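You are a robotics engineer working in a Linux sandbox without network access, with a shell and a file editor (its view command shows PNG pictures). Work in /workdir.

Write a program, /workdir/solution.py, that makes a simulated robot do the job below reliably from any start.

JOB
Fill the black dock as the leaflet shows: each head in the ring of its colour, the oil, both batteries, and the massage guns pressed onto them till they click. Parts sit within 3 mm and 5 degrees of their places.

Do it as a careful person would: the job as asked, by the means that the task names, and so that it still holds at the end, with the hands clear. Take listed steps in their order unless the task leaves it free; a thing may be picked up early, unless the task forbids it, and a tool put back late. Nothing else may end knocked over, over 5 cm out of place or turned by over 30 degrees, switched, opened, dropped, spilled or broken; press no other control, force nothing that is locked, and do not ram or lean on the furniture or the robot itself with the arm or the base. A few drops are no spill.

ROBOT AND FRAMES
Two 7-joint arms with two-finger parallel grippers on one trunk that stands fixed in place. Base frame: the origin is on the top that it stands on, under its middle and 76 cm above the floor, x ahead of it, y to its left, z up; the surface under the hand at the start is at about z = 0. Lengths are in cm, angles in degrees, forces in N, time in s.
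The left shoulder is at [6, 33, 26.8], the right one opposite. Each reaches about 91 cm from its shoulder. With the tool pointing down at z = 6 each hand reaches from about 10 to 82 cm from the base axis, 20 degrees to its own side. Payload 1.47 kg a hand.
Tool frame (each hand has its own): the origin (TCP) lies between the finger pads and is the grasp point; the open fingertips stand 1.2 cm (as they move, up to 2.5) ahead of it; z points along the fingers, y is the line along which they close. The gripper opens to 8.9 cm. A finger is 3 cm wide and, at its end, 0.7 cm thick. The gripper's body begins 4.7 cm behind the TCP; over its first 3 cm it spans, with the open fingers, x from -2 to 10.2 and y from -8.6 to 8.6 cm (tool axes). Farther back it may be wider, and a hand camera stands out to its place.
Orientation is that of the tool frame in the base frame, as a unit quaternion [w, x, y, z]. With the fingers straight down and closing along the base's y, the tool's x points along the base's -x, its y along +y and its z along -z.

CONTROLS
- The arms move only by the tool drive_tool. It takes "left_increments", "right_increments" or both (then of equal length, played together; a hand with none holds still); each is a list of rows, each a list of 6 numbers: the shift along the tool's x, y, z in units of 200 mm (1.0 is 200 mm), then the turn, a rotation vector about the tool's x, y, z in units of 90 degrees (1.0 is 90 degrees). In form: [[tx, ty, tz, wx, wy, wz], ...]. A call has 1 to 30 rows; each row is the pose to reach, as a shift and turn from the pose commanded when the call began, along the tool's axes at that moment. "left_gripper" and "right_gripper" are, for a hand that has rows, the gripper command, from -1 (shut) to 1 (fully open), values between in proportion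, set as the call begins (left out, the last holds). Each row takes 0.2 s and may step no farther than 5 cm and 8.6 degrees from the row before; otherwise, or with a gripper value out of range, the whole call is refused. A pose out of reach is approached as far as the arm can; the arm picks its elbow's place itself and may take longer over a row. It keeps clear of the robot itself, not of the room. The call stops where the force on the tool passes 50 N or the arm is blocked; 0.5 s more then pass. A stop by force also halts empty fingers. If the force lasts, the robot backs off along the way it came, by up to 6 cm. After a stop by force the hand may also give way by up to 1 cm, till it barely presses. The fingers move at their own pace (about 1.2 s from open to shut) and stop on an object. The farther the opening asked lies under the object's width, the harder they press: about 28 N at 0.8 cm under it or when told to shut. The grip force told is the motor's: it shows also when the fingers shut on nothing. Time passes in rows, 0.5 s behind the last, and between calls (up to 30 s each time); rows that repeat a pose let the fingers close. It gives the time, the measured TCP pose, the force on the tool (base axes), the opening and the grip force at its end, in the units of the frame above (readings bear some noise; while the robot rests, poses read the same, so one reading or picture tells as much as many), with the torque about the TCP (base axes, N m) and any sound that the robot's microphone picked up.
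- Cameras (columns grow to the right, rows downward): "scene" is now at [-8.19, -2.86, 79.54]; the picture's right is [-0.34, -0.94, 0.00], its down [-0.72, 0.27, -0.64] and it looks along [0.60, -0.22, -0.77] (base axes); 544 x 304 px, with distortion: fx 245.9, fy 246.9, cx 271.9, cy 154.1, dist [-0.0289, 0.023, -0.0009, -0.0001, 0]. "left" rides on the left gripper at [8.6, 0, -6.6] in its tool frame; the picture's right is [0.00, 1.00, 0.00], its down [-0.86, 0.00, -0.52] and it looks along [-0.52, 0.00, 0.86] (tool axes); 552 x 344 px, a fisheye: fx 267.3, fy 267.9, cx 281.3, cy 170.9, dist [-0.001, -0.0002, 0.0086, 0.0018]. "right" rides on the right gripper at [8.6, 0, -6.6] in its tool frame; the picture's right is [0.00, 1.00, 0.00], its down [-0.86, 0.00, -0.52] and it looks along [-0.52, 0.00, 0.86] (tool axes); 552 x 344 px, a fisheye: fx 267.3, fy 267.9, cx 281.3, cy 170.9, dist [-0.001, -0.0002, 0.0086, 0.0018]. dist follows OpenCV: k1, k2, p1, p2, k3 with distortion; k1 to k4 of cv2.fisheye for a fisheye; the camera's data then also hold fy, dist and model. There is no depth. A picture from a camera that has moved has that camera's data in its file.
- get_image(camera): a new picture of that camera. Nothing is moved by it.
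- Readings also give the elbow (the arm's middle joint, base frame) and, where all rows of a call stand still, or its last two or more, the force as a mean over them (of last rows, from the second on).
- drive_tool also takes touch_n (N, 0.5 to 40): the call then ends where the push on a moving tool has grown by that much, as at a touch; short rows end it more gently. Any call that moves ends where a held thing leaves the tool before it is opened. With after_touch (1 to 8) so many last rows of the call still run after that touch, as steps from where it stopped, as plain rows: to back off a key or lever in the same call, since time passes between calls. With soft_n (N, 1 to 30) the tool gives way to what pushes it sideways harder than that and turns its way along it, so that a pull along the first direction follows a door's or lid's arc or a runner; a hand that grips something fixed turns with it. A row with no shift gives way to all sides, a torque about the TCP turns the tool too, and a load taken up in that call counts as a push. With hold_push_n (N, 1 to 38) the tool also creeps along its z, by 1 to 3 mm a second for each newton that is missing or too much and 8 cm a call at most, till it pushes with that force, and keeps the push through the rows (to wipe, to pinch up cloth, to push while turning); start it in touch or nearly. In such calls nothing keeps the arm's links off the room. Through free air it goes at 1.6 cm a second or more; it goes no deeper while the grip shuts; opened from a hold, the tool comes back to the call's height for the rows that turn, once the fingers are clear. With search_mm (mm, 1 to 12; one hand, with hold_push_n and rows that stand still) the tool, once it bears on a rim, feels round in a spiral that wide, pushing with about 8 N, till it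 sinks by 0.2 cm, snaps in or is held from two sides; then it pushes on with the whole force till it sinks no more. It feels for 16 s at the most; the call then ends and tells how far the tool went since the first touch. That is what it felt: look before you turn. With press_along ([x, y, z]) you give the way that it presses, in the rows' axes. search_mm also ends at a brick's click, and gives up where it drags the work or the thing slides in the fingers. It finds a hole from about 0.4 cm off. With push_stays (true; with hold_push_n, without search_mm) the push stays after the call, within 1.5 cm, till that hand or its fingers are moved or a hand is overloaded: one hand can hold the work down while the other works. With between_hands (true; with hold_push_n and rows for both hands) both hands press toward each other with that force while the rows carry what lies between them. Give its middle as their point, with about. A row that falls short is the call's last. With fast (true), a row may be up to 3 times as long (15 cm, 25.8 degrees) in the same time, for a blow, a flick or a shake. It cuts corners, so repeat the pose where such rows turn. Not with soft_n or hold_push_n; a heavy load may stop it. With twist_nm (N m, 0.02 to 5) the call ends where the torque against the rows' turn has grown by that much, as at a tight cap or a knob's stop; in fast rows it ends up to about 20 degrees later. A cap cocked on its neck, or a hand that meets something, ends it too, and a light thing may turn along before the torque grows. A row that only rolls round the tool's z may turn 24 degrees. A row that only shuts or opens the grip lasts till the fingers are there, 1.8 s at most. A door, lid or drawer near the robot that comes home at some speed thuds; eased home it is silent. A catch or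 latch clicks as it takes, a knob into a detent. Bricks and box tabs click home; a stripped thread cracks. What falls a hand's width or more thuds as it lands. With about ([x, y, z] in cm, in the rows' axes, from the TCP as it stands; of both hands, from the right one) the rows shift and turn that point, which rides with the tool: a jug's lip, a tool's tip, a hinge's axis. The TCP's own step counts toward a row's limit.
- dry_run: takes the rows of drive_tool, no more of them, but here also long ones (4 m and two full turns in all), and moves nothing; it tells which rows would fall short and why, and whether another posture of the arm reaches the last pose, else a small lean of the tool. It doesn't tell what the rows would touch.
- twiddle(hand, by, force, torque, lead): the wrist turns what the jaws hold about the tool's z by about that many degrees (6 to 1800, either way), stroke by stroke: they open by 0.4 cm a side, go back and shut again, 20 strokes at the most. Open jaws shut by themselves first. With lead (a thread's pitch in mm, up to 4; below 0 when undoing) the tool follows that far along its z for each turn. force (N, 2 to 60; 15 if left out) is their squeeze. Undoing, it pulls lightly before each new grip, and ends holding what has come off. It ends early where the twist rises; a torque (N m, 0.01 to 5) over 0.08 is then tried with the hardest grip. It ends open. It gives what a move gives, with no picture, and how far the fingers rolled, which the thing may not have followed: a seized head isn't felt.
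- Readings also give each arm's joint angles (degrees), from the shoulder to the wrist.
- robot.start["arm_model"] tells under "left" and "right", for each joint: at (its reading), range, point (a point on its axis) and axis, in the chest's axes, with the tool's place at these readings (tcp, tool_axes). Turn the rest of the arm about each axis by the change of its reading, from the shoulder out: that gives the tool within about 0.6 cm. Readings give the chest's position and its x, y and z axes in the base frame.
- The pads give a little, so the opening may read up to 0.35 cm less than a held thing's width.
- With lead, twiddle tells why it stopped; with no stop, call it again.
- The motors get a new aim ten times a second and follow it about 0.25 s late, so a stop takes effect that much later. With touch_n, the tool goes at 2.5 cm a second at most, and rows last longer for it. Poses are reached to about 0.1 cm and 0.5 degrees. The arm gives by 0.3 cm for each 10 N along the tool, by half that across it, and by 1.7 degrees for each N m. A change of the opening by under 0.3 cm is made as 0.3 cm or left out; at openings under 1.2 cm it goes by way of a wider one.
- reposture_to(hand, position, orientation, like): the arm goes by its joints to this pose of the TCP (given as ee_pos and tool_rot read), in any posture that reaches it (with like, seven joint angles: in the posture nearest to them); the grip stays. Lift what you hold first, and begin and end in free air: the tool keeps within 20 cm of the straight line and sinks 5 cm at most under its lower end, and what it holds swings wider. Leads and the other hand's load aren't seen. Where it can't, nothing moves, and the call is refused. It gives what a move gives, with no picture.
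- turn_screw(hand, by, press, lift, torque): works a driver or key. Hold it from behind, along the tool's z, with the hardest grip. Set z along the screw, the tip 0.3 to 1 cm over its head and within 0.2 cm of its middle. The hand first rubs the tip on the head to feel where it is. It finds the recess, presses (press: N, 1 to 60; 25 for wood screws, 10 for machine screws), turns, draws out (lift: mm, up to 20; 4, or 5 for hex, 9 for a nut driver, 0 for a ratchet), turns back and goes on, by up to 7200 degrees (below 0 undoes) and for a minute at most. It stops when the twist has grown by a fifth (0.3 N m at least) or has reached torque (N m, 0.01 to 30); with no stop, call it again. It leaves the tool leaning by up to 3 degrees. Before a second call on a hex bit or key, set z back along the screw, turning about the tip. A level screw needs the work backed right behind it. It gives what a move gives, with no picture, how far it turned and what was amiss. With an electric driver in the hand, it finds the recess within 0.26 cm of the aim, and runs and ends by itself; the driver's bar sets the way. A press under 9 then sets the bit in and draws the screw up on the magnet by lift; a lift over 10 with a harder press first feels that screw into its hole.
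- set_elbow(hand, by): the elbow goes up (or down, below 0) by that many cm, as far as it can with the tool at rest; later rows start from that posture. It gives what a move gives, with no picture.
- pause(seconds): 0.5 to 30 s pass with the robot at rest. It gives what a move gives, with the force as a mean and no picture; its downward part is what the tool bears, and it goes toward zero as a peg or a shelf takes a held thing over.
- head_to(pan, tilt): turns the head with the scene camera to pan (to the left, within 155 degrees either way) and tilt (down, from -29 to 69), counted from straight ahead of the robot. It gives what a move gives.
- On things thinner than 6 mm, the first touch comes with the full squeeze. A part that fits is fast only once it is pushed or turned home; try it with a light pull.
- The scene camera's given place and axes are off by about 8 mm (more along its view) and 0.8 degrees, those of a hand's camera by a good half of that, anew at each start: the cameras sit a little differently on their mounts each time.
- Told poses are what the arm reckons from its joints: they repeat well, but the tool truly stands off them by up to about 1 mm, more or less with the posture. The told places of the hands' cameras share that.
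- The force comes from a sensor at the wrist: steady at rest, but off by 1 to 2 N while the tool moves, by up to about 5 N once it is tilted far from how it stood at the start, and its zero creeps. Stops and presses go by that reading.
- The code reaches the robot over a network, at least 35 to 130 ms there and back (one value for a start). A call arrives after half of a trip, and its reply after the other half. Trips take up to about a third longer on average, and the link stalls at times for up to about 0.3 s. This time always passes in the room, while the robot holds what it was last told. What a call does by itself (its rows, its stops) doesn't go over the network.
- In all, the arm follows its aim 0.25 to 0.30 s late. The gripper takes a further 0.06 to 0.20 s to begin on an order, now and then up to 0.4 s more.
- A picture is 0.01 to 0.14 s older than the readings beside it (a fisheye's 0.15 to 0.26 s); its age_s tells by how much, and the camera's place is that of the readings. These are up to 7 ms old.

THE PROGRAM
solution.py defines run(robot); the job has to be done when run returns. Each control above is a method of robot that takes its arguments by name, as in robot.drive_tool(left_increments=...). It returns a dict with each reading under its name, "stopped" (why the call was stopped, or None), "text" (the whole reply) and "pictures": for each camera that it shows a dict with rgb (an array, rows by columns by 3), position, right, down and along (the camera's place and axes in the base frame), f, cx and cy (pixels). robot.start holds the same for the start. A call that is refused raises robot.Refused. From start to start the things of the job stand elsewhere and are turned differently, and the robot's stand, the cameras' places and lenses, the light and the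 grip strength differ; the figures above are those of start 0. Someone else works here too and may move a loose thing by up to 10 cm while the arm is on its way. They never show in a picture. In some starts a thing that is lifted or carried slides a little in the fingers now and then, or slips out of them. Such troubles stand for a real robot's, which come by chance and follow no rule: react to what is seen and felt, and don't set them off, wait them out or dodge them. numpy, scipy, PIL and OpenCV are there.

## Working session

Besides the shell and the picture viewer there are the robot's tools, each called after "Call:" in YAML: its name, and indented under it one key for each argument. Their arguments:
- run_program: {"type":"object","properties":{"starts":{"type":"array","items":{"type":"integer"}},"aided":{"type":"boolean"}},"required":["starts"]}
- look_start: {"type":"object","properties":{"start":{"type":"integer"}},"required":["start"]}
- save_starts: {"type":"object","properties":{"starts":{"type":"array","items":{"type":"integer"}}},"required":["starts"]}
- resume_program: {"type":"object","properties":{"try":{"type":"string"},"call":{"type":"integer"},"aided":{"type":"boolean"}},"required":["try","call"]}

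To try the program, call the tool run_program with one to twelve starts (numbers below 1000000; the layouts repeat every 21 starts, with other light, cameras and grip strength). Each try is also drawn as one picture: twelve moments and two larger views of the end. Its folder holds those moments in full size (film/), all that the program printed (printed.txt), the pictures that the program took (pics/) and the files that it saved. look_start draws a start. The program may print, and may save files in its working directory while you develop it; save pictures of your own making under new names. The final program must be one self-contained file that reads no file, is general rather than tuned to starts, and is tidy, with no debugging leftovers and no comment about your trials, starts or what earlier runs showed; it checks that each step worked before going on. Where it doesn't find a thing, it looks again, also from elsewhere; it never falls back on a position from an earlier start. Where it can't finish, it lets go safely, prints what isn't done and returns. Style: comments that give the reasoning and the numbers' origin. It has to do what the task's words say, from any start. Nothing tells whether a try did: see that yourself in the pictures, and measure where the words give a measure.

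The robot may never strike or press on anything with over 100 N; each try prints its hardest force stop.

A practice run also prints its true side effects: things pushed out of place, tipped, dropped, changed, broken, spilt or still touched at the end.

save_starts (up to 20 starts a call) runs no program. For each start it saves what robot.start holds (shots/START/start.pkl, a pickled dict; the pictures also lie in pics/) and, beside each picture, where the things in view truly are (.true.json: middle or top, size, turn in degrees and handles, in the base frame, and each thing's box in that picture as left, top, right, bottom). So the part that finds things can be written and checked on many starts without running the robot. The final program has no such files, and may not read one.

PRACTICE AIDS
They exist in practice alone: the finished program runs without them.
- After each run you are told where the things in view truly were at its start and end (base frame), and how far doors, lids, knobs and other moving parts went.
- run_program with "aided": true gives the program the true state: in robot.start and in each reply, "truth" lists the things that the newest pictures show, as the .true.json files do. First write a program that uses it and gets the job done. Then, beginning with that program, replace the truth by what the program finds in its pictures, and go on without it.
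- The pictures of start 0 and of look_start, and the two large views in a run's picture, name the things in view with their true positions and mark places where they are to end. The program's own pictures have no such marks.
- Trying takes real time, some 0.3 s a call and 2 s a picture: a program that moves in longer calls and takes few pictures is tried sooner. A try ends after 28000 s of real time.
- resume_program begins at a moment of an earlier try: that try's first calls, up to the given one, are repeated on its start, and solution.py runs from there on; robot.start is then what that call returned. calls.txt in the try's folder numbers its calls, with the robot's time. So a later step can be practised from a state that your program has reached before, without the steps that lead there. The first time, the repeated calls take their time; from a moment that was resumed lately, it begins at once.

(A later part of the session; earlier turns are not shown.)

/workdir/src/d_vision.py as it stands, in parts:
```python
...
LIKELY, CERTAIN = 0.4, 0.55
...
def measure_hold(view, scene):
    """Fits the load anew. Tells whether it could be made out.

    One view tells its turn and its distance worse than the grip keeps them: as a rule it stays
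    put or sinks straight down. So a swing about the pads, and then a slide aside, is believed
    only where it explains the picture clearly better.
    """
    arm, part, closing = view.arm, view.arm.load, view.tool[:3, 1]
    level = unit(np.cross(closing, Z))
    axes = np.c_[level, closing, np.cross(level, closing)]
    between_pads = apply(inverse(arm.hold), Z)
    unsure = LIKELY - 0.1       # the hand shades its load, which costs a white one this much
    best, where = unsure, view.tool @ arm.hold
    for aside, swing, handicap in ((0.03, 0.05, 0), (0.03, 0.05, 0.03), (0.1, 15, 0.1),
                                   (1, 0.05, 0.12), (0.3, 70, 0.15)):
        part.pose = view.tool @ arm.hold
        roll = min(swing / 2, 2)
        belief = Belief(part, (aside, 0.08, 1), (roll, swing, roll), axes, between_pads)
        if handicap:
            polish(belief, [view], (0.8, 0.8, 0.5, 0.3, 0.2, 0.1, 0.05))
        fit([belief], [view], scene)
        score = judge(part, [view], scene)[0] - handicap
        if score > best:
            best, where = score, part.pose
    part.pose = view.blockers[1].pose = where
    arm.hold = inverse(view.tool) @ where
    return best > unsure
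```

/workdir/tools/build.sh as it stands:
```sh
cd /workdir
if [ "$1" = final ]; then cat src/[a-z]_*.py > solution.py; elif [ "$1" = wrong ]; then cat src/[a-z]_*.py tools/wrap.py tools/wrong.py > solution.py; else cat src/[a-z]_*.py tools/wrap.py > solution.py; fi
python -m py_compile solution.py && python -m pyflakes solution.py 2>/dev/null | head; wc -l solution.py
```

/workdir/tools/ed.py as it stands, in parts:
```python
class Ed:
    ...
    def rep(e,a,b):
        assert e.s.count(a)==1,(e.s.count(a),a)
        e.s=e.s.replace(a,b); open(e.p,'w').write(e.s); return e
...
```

```bash
cd /workdir && cat src/g_job.py; cat tools/wrap.py tools/wrong.py
```

```text
# ---------------------------------------------------------------------------------------------
# The job. Each step is chosen afresh from what is known to be where, so that after any upset
# (a thing moved, a part slipped) the robot only has to look again and carry on.
# ---------------------------------------------------------------------------------------------

CAMERA = np.array([8.6, 0, -6.6])   # a hand's camera in the tool frame
CAMERA_PITCH = 31.1                 # it looks this far inward from the fingers' direction
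OVER_ALL_PARTS = 19                 # a gun in the dock reaches up to 17.4 cm
# Views from high up, as target and pitch: they need no knowledge of what stands on the table.
OVERVIEWS = {'dock': [((56, -25, 0), 5), ((56, -5, 0), 0), ((54, -45, 0), 5)],
             'leaflet': [((32, -12, 5), 40), ((34, -25, 5), 32), ((36, 0, 5), 30)]}
# Three close views cover some 36 cm of the table; these spots cover it all, the middle first.
SEARCH_SPOTS = [(60, -50, 3), (60, 4, 3), (58, -23, 3), (58, -76, 3), (58, 30, 3),
                (40, -48, 3), (40, 16, 3), (42, -16, 3), (36, -76, 3)]
PATIENCE = 30                       # steps spent on one place before it is given up
TOUCH = 4                           # N; twice the error of the force's reading in motion
HARDEST_PRESS = 45                  # N; no push fit needs more, and the arm stops at 50


def viewpoint(target, distance, bearing, pitch, yaw, up=0):
    """The tool pose whose camera looks at a target from that bearing, so far off straight down.

    up: by how many degrees the target is to lie over the picture's middle.
    """
    return (pose(target) @ turn(Z, bearing) @ turn(Y, pitch) @ pose(Z * distance)
            @ turn(Z, yaw - bearing) @ turn(Y, CAMERA_PITCH - up) @ DOWN @ pose(-CAMERA))


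class Job:
    def __init__(self, robot):
        readings = dict(robot.start)
        self.right, self.left = Arm(robot, 'right', readings), Arm(robot, 'left', readings)
        self.arm = self.right               # the one at work; the other waits at its home
        self.upsets = (Setback, robot.Refused)
        self.world = World()
        self.views = []                     # all that were taken in searching
        self.missing = []                   # what a whole search has not turned up
        self.clicked = set()                # the places whose guns were heard to click
        self.steps = collections.Counter()  # spent on each place
        self.misses = 0                     # how often the load has failed to go down or to show
        self.was_lying = False              # whether the load lay when it was taken
        self.set_down = set()               # the parts that have been put somewhere before
        self.failed = []                    # tool poses at which taking has gone wrong
        self.upsets_in_a_row = 0
        self.inspected = False

    # Getting about

    def other(self, arm):
        return self.left if arm is self.right else self.right

    def use(self, arm):
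        if arm is not self.arm:
            self.go_home()
            self.arm = arm
        if not arm.calibrated:
            self.calibrate()

    def rooms(self, arm, part=None, without=None):
        points = np.vstack([self.world.clutter, self.other(arm).bulk_at_home])
        things = [thing for thing in self.world.things if thing is not without]
        others = [thing for thing in things if thing is not part]
        return Rooms(Room(things, points), Room(others, points))

    def go_to_any(self, goals, lowest=0):
        """Goes to the first of the goals at which hand and load are clear and over that height."""
        arm, room = self.arm, self.rooms(self.arm).whole
        arm.raise_elbow()
        load = apply(arm.hold, arm.load.shape.skin[0]) if arm.load else np.zeros((0, 3))
        for goal in itertools.compress(goals, np.isfinite(arm.strain(goals))):
            points = apply(goal, np.vstack([gripper_points(arm.opening), load]))
            if points[:, 2].min() > lowest and room.clearance(points) > 1.5:
                route = arm.route([goal], room, arm.opening, load)
                if route:
                    arm.go(route[0])
                    return True
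        return False

    def go_home(self):
        with contextlib.suppress(*self.upsets):
            self.go_to_any([self.arm.home])
        self.arm.unfold()

    def recover(self):
        """Backs away from whatever the hand is at, and notes whether it still has its load."""
        arm = self.arm
        arm.call('pause', seconds=1.5)      # emptied fingers take that long to shut
        if arm.slipped or self.upsets_in_a_row > 3:     # a new grip may do where this one fails
            self.let_go()
        if arm.tool[2, 3] < OVER_ALL_PARTS + LIFT:
            away = Z * LIFT if arm.load else -arm.tool[:3, 2] * STANDOFF
            arm.drive(glide(arm.tool, shifted(arm.tool, away)))
        if not arm.load:
            arm.set_fingers(FULL_OPENING)
        if self.upsets_in_a_row > 1:        # the arm may have got into a bad posture
            self.go_home()

    # Looking

    def look(self):
        """A picture, once the arm has come to rest. Measures how a load sits in the fingers."""
        arm = self.arm
        arm.call('pause', seconds=0.5)
        view = View(arm.call('get_image', camera=arm.side)['pictures'][arm.side], arm)
        arm.check_grip()
        if arm.load and not measure_hold(view, self.world.things):
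            self.misses += 1
        return view

    def views_of(self, target):
        """Pictures of a spot from both sides and from above; later ones from other directions."""
        outward = heading(target - SHOULDERS[self.arm.side])
        twist = (0, 20, -20)[len(self.views) // 20 % 3]
        up = 16 if self.arm.load else 0     # a load hides the picture's lower half
        views = []
        for side, pitch in ((-80, 27), (0, 8), (80, 27)):
            # Turning the hand along calibrates best. Far out it must point outward instead, and
            # farther still it must keep to the near side.
            if self.go_to_any([viewpoint(target, distance, outward + twist + side * round_by, pitch,
                                         outward + 180 + side * along, up)
                               for round_by, along in ((1, 1), (1, 0.5), (1, 0), (1.6, 0))
                               for distance in (28, 31, 35, 40)], OVER_ALL_PARTS):
                views.append(self.look())
        self.views += views
        return views

    def glance(self, target):
        """Checks by one picture that all is as believed round a target. Tells whether it is."""
        return self.world.check([self.look()], target)

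    def get_bearings(self):
        """Finds the dock, and the leaflet that the arms have to keep clear of."""
        world = self.world
        for thing in (world.dock, world.leaflet):
            for target, pitch in OVERVIEWS[thing.kind]:
                if thing in world.lost and self.go_to_any([viewpoint(target, 44, 0, pitch, 180)]):
                    self.views.append(self.look())
                    world.search(self.views[-1:], target, [thing])
        if world.dock in world.lost:
            raise Setback('the dock is not to be seen')

    def calibrate(self):
        """Finds from views of the dock how the camera truly sits on the hand."""
        arm, world, dock = self.arm, self.world, self.world.dock
        if dock in world.lost:
            self.get_bearings()
        # The first camera has to place the dock as well; the second finds it placed.
        leeway = 2 if arm is self.right else 0.05
        views = self.views_of(dock.centre)
        calibrate_roughly(arm, views, dock, leeway)
        fit([Belief(dock, (leeway, leeway, 1e-3), (1e-3, 1e-3, 7 * leeway))], views, world.things,
            (6, 4, 3, 2), arm)
        scores = [judge(dock, [view], world.things)[0] for view in views]
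        arm.calibrated = min(scores, default=0) > LIKELY
        if not arm.calibrated:
            arm.mount = np.eye(4)
            world.lose(dock)
            self.go_home()
            self.arm = self.right
            raise Setback('the views of the dock disagree')

    @property
    def lost(self):
        return [thing for thing in self.world.lost
                if thing not in (self.arm.load, self.world.leaflet)]

    def survey(self):
        """Seeks what is lost: where it was last seen or may have been glimpsed, then all over."""
        world, visited = self.world, []
        spots = [thing.centre for thing in self.lost] + SEARCH_SPOTS
        while spots and self.lost:
            spot = np.array([*(world.hunches or spots).pop(0)[:2], 3])
            if on_table(spot[None])[0] and all(np.linalg.norm(spot - seen) > 8 for seen in visited):
                visited.append(spot)
                if not self.arm.load:
                    self.use(self.left if spot[1] > 25 else self.right)
                views = self.views_of(spot)
                # The search comes first, as a thing that is not known may hide one that is.
                if views:
                    world.search(views, spot, self.lost + [world.leaflet])
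                    if not world.check(views, spot):
                        world.search(views, spot, self.lost)
        self.missing, world.hunches = self.lost, []
        if not len(world.cluttered):
            world.map_clutter(self.views)

    def inspect(self):
        """Measures all parts in the dock. Those that sit wrong are taken up again."""
        self.use(self.right)
        self.world.check(self.views_of(self.world.dock.centre), self.world.dock.centre)
        self.inspected = True

    # Handling

    @property
    def undone(self):
        return [index for index, (kind, _) in enumerate(PLACES)
                if not self.world.occupant(index) or (kind == 'gun' and index not in self.clicked)]

    @property
    def open_places(self):
        """Those still to be worked on. A gun needs its battery, which comes two places earlier."""
        undone = self.undone
        return [index for index in undone if self.steps[index] < PATIENCE
                and not (PLACES[index][0] == 'gun' and index - 2 in undone)]

    @property
    def task(self):
        return next(iter(self.open_places), None)

    @property
    def wanted(self):
        """The kind of part that the task needs."""
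        return next((PLACES[index][0] for index in self.open_places), None)

    def goals(self, arm, part, how, room):
        if how == 'dock':
            poses = [goal for index in self.open_places
                     if PLACES[index][0] == part.kind and not self.world.occupant(index)
                     for goal in turns_of(self.world.place(index), part.shape.period)]
            most_lean = DOCK_LEANS['lying' if self.was_lying else 'standing']
            return Goals(poses, [0] * len(poses), most_lean)
        if how == 'stand':
            rests = [np.eye(4)]
        elif how == 'lay':
            rests = [rest @ turn(Z, roll) for rest in part.shape.rests if abs(rest[2, 2]) < 0.5
                     for roll in range(0, 360, part.shape.period or 45)]
        else:
            rests = [pose(axes=(DOWN @ arm.hold)[:3, :3])]
        wanted = [other for other in self.world.loose_parts
                  if other.kind == self.wanted != part.kind]
        return free_spots(part, rests, self.world.dock, room, wanted)

    def ways(self, part):
        """What might be done with a part, the best first.

        A part that cannot go straight to its place is stood on the table to be gripped anew. So
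        is one that has missed it twice: it may have rolled between the pads, which does not show.
        If it cannot even be stood up, it is laid down the way in which that is easiest next time.
        """
        may_dock = part.kind == self.wanted and self.misses < 2
        return ['dock'] * may_dock + ['stand'] + ['lay'] * self.was_lying

    def plan_for(self, part, most_cost, without=None):
        """The arm, station and way by which to take a part; without: were that thing gone."""
        self.was_lying = bool(part.tilt > 20)
        for how, arm in itertools.product(self.ways(part), (self.right, self.left)):
            if how == 'dock' or most_cost > EASY or part not in self.set_down:
                room = self.rooms(arm, part, without)
                goals = self.goals(arm, part, how, room)
                plan = way_to_take(arm, part, goals, room, self.failed, most_cost)
                if plan:
                    return arm, *plan
        return None

    def plans(self, parts):
        """Tries, the easiest first, to take one of these parts or a neighbour that hems it in."""
        first = parts[0]
        yield self.plan_for(first, EASY)
        self.go_home()                      # the arm's posture may be all that is wrong
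        yield self.plan_for(first, EASY)
        gaps = {other: first.distance(other.points).min() for other in self.world.loose_parts}
        neighbours = sorted((other for other in gaps if other is not first and gaps[other] < 8),
                            key=gaps.get)
        for other in neighbours:
            yield self.plan_for(first, EASY, without=other) and self.plan_for(other, EASY)
        for part in parts + neighbours:
            yield self.plan_for(part, np.inf)

    def fetch(self, kind):
        # Of two like parts a lying one goes first, while it still has the choice of places.
        parts = [part for part in self.world.loose_parts if part.kind == kind]
        parts.sort(key=lambda part: abs(part.centre[1] - SHOULDERS['right'][1]) - 10 * part.tilt)
        self.misses = 0
        for arm, station, path in filter(None, self.plans(parts)):
            # A change of arms takes a while, so the plan is then made anew.
            return self.take(station, path) if arm is self.arm else self.use(arm)
        self.failed = []
        self.world.lose(parts[0])
        raise Setback(f'no way to take the {kind}')

    def take(self, station, path):
        arm, part, world = self.arm, station.part, self.world
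        arm.go(path, station.opening)
        if not self.glance(part.centre) or gap(part.pose, station.where)[0] > 0.35:
            return
        station = Station(part, part.pose, station.hold, station.width, taking=True)
        world.lose(part)
        self.failed.append(station.tool)
        arm.move(station.empty_way[-1])
        if arm.feel(station.tool, 1.5 * TOUCH) > 0.4:
            raise Setback(f'the fingers met something short of the {part.kind}')
        arm.set_fingers(0)
        if abs(arm.opening - station.width) > 0.6:
            arm.set_fingers(station.opening)
            raise Setback(f'the fingers missed the {part.kind}')
        self.failed.pop()
        arm.load, arm.hold, arm.width = part, station.hold, arm.opening
        arm.go(glide(arm.tool, station.loaded_way[-1], step=0.5))
        self.look()

    def put(self):
        """Takes the load to the best goal that it can get to; at worst it is left as it hangs."""
        arm, part, world = self.arm, self.arm.load, self.world
        room = self.rooms(arm)
        for how in self.ways(part) + ['leave']:
            goals = self.goals(arm, part, how, room)
            plan = way_to_put(arm, part, arm.hold, arm.width, goals, room)
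            if plan:
                break
        else:
            raise Setback(f'no way to put down the {part.kind}')
        station, path = plan
        in_dock = inverse(world.dock.pose) @ station.where
        arm.go(path)
        view, docking = self.look(), how == 'dock'
        if (world.check([view], station.where[:3, 3]) and (not docking or world.aim(view))
                and how in self.ways(part) + ['leave']):
            where = world.dock.pose @ in_dock if docking else station.where
            shift, turned = gap(where @ inverse(arm.hold), station.tool)
            if shift < 0.6 and turned < 5:      # otherwise the plan no longer holds
                self.lower(Station(part, where, arm.hold, arm.width, taking=False), docking)

    def lower(self, station, docking):
        """Lowers the load till it bears, lets go and looks at it."""
        arm, part, world = self.arm, station.part, self.world
        arm.move(station.loaded_way[-1])
        # Slow rows keep the touch light. On a hole's rim a part stops 1.7 cm or more short; if it
        # stops deeper in, it has only rubbed on the side. Beside the dock it goes too deep.
        beyond = shifted(station.tool, -HOLE_FLOOR * Z)
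        short = arm.feel(beyond, TOUCH, step=0.15) - HOLE_FLOOR
        if docking and short > 1.2:
            arm.feel_for_hole(1.5 * TOUCH)
        elif docking and short > 0.4:
            arm.feel(beyond, 2 * TOUCH, step=0.15)
        if docking and not -0.5 < arm.tool[2, 3] - station.tool[2, 3] < 0.8:
            self.misses += 1
            world.lose(world.dock)
            raise Setback(f'the {part.kind} did not go into its place')
        arm.set_fingers(station.opening)
        arm.load, part.pose = None, station.where
        world.add(part, docking)
        self.set_down.add(part)
        self.inspected = False
        arm.move(arm.tool @ pose(-Z * STANDOFF))
        self.glance(part.centre)

    def press(self, index):
        """Presses a gun home with the shut fingertips; in a grip it would slide first."""
        arm, world = self.arm, self.world

        def over_gun(height, yaw):
            top = world.place(index) @ pose(Z * SHAPES['gun'].height)
            return top @ pose(Z * (fingertip(0) + height)) @ turn(Z, yaw) @ DOWN

        arm.set_fingers(0)
        # At 0 and 180 degrees the fingertips' long side lies across the barrel.
        for yaw in (0, 180, 30, 210, -30, 150):
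            if self.go_to_any([over_gun(4, yaw)]):
                break
        else:
            self.use(self.other(arm))
            raise Setback('no way to press a gun')
        if not self.glance(world.occupant(index).centre):
            return
        arm.move(over_gun(4, yaw))
        unloaded, clicks = arm.reading('wrist_force'), arm.clicks
        if abs(arm.feel(over_gun(-0.6, yaw), TOUCH, step=0.2) - 0.6) > 0.8:
            world.lose(world.occupant(index))
            raise Setback('a gun is not at its height')
        line = arm.tool[:3, 3]
        for _ in range(20):
            force = arm.reading('wrist_force') - unloaded
            if arm.clicks > clicks or force[2] > HARDEST_PRESS - 2:
                break
            # A step of 0.3 cm adds 4 to 10 N. Across the tool the arm gives 0.015 cm for each N;
            # it bends aside under the push, which would drag the dock if it were not undone.
            step = line - arm.tool[:3, 3] + 0.015 * force
            step[2] = -0.03 * min(10, HARDEST_PRESS - force[2])
            arm.drive([shifted(arm.tool, step)] * 3)
        arm.drive(glide(arm.tool, shifted(arm.tool, Z * 5), step=0.5))
        if arm.clicks > clicks:
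            self.clicked.add(index)
        arm.set_fingers(FULL_OPENING)

    def let_go(self):
        """Gives up a load. If the fingers still pinch it, it is first lowered till it bears."""
        arm = self.arm
        if arm.load:
            if arm.opening > 0.5:
                arm.feel(shifted(arm.tool, -arm.tool[2, 3] * Z), TOUCH)
            arm.load.pose, arm.load = arm.tool @ arm.hold, None
            arm.set_fingers(arm.width + SLACK)

    def step(self):
        """Does the next thing that needs doing. Tells whether there was any."""
        task, world = self.task, self.world
        self.steps[task] += 1
        self.arm.raise_elbow()
        if not self.arm.calibrated:
            self.calibrate()
        elif any(thing not in self.missing for thing in self.lost):
            self.survey()
        elif task is not None and world.dock in self.lost:
            self.steps[task] += PATIENCE // 3
            self.missing = []
        elif self.arm.load:
            self.put()
        elif task is None:
            if self.inspected:
                return False
            self.inspect()
        elif world.occupant(task):
            self.press(task)
        elif any(part.kind == self.wanted for part in world.loose_parts):
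            self.fetch(self.wanted)
        else:
            self.steps[task] += PATIENCE // 3
            self.missing = []
        return True

    def work(self):
        self.left.unfold()
        self.right.unfold()
        while self.steps[None] < PATIENCE:
            try:
                if not self.step():
                    break
                self.upsets_in_a_row = 0
            except self.upsets as upset:
                print(f'Looking again: {upset}')
                self.upsets_in_a_row += 1
                with contextlib.suppress(*self.upsets):
                    self.recover()
        with contextlib.suppress(*self.upsets):
            self.let_go()
        self.go_home()


def run(robot):
    job = Job(robot)
    job.work()
    undone = [PLACES[index][0] for index in job.undone]
    if undone:
        print('Not done: ' + ', '.join(undone))
    else:
        print('The dock is filled and both guns have clicked.')


# ======================= development only =======================
import sys, pickle, time, traceback
np.set_printoptions(precision=2, suppress=True, linewidth=200)
NAME={'massage gun dock':'dock','massage oil bottle':'oil','gun battery':'battery','massage gun':'gun','massage gun dock leaflet':'leaflet'}
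def kind_of(n): return NAME.get(n) or ('tray' if n.endswith('parts tray') else n.split()[0] if n.endswith('massage head') else None)
DEV=dict(n=0,calls=0,job=None,t0=time.time(),truth=[])
def log(*a):
    j=DEV['job']; print('[c%d t%.0f r%.0f]'%(DEV['calls'],j.arm.readings['time'] if j else 0,time.time()-DEV['t0']),*a)
def terr(t,p=None):
    p=t.pose if p is None else p
    c=[u for u in DEV['truth'] if kind_of(u['name'])==t.kind]
    if not c: return ''
    ce=apply(p,t.shape.centre); u=min(c,key=lambda u:np.linalg.norm(np.array(u['centre'])-ce))
    return 'err%s y%.0f t%.0f/%s'%((ce-u['centre']).round(2),wrap(heading(p[:3,0])-u['yaw'],t.shape.period or 1e-9),angle_between(p[:3,2],Z),u.get('tilt'))
_call=Arm.call
def call(self,control,**kw):
    if DEV['calls']>800: raise SystemError('dev cutoff')
    DEV['calls']+=1; q0=self.joints; r=_call(self,control,**kw)
    if control=='get_image': DEV['pic']=r['pictures'][self.side]; DEV['truth']=r.get('truth') or []
    if control=='set_elbow': log('   elbow',q0.round(),self.joints.round())
    if kw.get('search_mm'): log('   SEARCH',r['text'][:420].replace('\n',' '))
    if r.get('stopped') or r.get('heard'): log('  ',control,'STOP',r.get('stopped'),'HEARD',r.get('heard'),'F',self.reading('wrist_force'),'w',self.opening,self.tool[:3,3])
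    return r
Arm.call=call
_View=View.__init__
def vinit(self,picture,arm):
    _View(self,picture,arm); DEV['n']+=1; self.n=DEV['n']; w=DEV['job'].world
    pickle.dump(dict(pic=picture,truth=DEV['truth'],side=arm.side,tool=arm.tool,opening=arm.opening,joints=arm.joints,mount=arm.mount,load=arm.load.kind if arm.load else None,hold=arm.hold,
        things=[(t.kind,t.pose,t in w.dock.riders) for t in w.things],cluttered=w.cluttered,calls=DEV['calls']),open('p_%03d.pkl'%self.n,'wb'))
View.__init__=vinit
_judge=judge
def judge(thing,views,scene,*a):
    s=_judge(thing,views,scene,*a); f=sys._getframe(1).f_code.co_name
    if f=='check': DEV['chk'].append((thing,s,thing.pose))
    elif f!='trials': DEV.setdefault('j',[]).append('%.2f'%s[0])
    else: thing.best=max(getattr(thing,'best',0),s[0])
    return s
_check=World.check
def check(self,views,target):
    DEV['chk']=[]; before={t:t.pose for t in self.things}; ok=_check(self,views,target)
    log(' check',[v.n for v in views],' | '.join('%s%s %.2f/%d d%.2f a%.1f %s'%('LOST ' if t not in self.things else '',t.kind,*s,np.linalg.norm(apply(p,t.shape.centre)-apply(before[t],t.shape.centre)),gap(p,before[t])[1],terr(t,p) if np.linalg.norm((t.centre-target)[:2])<1 or t.kind=='dock' or t not in self.things or len(views)>1 else '') for t,s,p in DEV['chk'] if s[1])); return ok
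World.check=check
_search=World.search
def search(self,views,target,things):
    before=list(self.things)
    things=[t for t in things if t not in self.things]
    for t in things: t.best=0
    _search(self,views,target,things)
    log(' search',[v.n for v in views],np.round(target),'not:',' '.join('%s %.2f'%(t.kind,t.best) for t in things if t not in self.things),'hunches',np.round(self.hunches).tolist())
    for t in self.things:
        if t not in before and t in things: print('      found %s %.2f'%(t.kind,t.best),t.centre,'yaw %.0f tilt %.0f'%(heading(t.pose[:3,0]),t.tilt),terr(t),'RIDER' if t in self.dock.riders else '')
World.search=search
_mh=measure_hold
def measure_hold(view,scene):
    h=view.arm.hold; DEV['j']=[]; ok=_mh(view,scene); a=view.arm; c=a.load.shape.centre
    log(' hold',view.n,a.load.kind,DEV['j'],'d',apply(a.hold,c)-apply(h,c),'rot',np.degrees(spin(a.hold@inverse(h))).round(1),'w%.2f'%a.opening,terr(a.load)); return ok
_feel=Arm.feel
def feel(self,goal,force,**kw):
    r=_feel(self,goal,force,**kw); log(' feel left %.2f'%r,'F',self.reading('wrist_force'),'off',self.tool[:3,3]-goal[:3,3]); return r
Arm.feel=feel
def desc(t): return '%s y%.0f l%.0f'%(t[:3,3].round(1),yaw_and_lean(t)[0],lean_of(t))
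def traced(name):
    f=getattr(Job,name)
    def g(self,*a,**k):
        x=''
        if name in('take','lower'): x='%s %s c%.2f'%(a[0].part.kind,desc(a[0].tool),a[0].clearance(self.rooms(self.arm,a[0].part).others))+(' SPOT' if name=='lower' and not a[1] else '')+' q%s'%self.arm.joints.round()
        if name in('fetch','press'): x=a[0]
        DEV['j']=[]; log(name,self.arm.side[0],x); r=f(self,*a,**k)
        if name=='calibrate': log(' mount',self.arm.mount[:3,3],np.degrees(spin(self.arm.mount)),DEV['j'],terr(self.world.dock))
        return r
    setattr(Job,name,g)
for n_ in 'calibrate get_bearings survey inspect fetch take put lower press recover go_home'.split(): traced(n_)
_drive=Arm.drive
def drive(self,path,opening=None,**o):
    r=_drive(self,path,opening,**o)
    if sys._getframe(1).f_code.co_name=='press': log('   press F',self.reading('wrist_force'),self.tool[:3,3])
    return r
Arm.drive=drive
_init=Job.__init__
def init(self,robot): _init(self,robot); DEV['job']=self
Job.__init__=init
_run=run
def run(robot):
    out=sys.stdout; sys.stdout=open('log.txt','w',buffering=1); DEV.update(n=0,calls=0,t0=time.time())
    try: _run(robot)
    except Exception: traceback.print_exc(file=sys.stdout)
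    log('end'); sys.stdout.close(); sys.stdout=out
    L=open('log.txt').read().splitlines(); print('\n'.join([l[:130] for l in L if l.startswith('Looking')][:3]+L[-2:]))


# dev only: make the belief about a thing wrong just before the arm sets off
def spoil(job,t,d,rng,yaw=30):
    w=job.world; others=[o for o in w.things if o is not t and o not in t.riders]; old=t.pose
    for _ in range(300):
        a=rng.uniform(0,2*np.pi); c=pose(apply(old,t.shape.centre))
        p=pose((d*np.cos(a),d*np.sin(a),0))@c@turn(Z,rng.uniform(-yaw,yaw))@inverse(c)@old
        if t.kind!='dock' and d>1.6:
            p[2,3]+=floor_under(p[None,:3,3],others)[0]-floor_under(old[None,:3,3],others)[0]
        pts=apply(p,t.shape.skin[0])
        if not on_table(pts).all() or pts[:,0].max()>72: continue
        if all(o.distance(pts[pts[:,2]>(0.6 if d>1.6 else 2.1)]).min()>(0.1 if o.kind=='tray' else 1.5) for o in others):
            t.move_to(p); log('SPOIL',t.kind,'by',(p[:3,3]-old[:3,3]).round(1),'turn %.0f'%gap(p,old)[1]); return
    log('SPOIL failed',t.kind,d)
def plan_spoils(job):
    if not hasattr(job,'spoils'):
        job.rng=rng=np.random.default_rng(int(abs(job.world.dock.centre[0])*1000))
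        kinds=list(rng.permutation(['cushion','wedge','fork','bullet','flat','ball','oil','battery','gun'])[:4])
        job.spoils=dict(zip(kinds,[0.7,rng.uniform(1.2,3),rng.uniform(3,6),rng.uniform(6,10)]))
        job.dock_spoil=(int(rng.choice([0,0,1,3])),rng.choice([0.7,1.5,3,6,9]))
_fetch2=Job.fetch
def fetch2(self,kind):
    plan_spoils(self)
    if kind in self.spoils:
        parts=[p for p in self.world.loose_parts if p.kind==kind]; parts.sort(key=lambda part: abs(part.centre[1]+33)-10*part.tilt)
        d=self.spoils.pop(kind); spoil(self,parts[0],d,self.rng,min(30,8*d))
    return _fetch2(self,kind)
Job.fetch=fetch2
_put2=Job.put
def put2(self):
    plan_spoils(self)
    if self.dock_spoil and self.task==self.dock_spoil[0]:
        d=self.dock_spoil[1]; self.dock_spoil=None; spoil(self,self.world.dock,d,self.rng,min(15,3*d))
    return _put2(self)
Job.put=put2
```

```bash
cd /workdir && python - <<'E'
exec(open('/workdir/tools/ed.py').read())
Ed('d_vision.py').rep("    unsure = LIKELY - 0.1       # the hand shades its load, which costs a white one this much\n",
"    unsure = 0.9 * LIKELY       # the hand shades its load, which lowers a white one's score\n")
E
grep -n "unsure" src/d_vision.py; sh tools/build.sh wrong; cat tools/lg.sh; cat tools/ed.py
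```

```text
421:    unsure = 0.9 * LIKELY       # the hand shades its load, which lowers a white one's score
422:    best, where = unsure, view.tool @ arm.hold
436:    return best > unsure
2107 solution.py
sed -e 's/drive_tool STOP stopped in row \([0-9]*\).*HEARD/stop r\1/' -e 's/ t[0-9]* r[0-9]*\]/]/' "$1" | grep -v "stop r.* None" | grep -v "\] \(put\|fetch\|recover\) " | cut -c1-${2:-260}
class Ed:
    def __init__(e,p): e.p='/workdir/src/'+p; e.s=open(e.p).read()
    def rep(e,a,b):
        assert e.s.count(a)==1,(e.s.count(a),a)
        e.s=e.s.replace(a,b); open(e.p,'w').write(e.s); return e
    def between(e,a,b,new):
        i=e.s.index(a); j=e.s.index(b,i) if b else len(e.s)
        e.s=e.s[:i]+new+e.s[j:]; open(e.p,'w').write(e.s); return e
```

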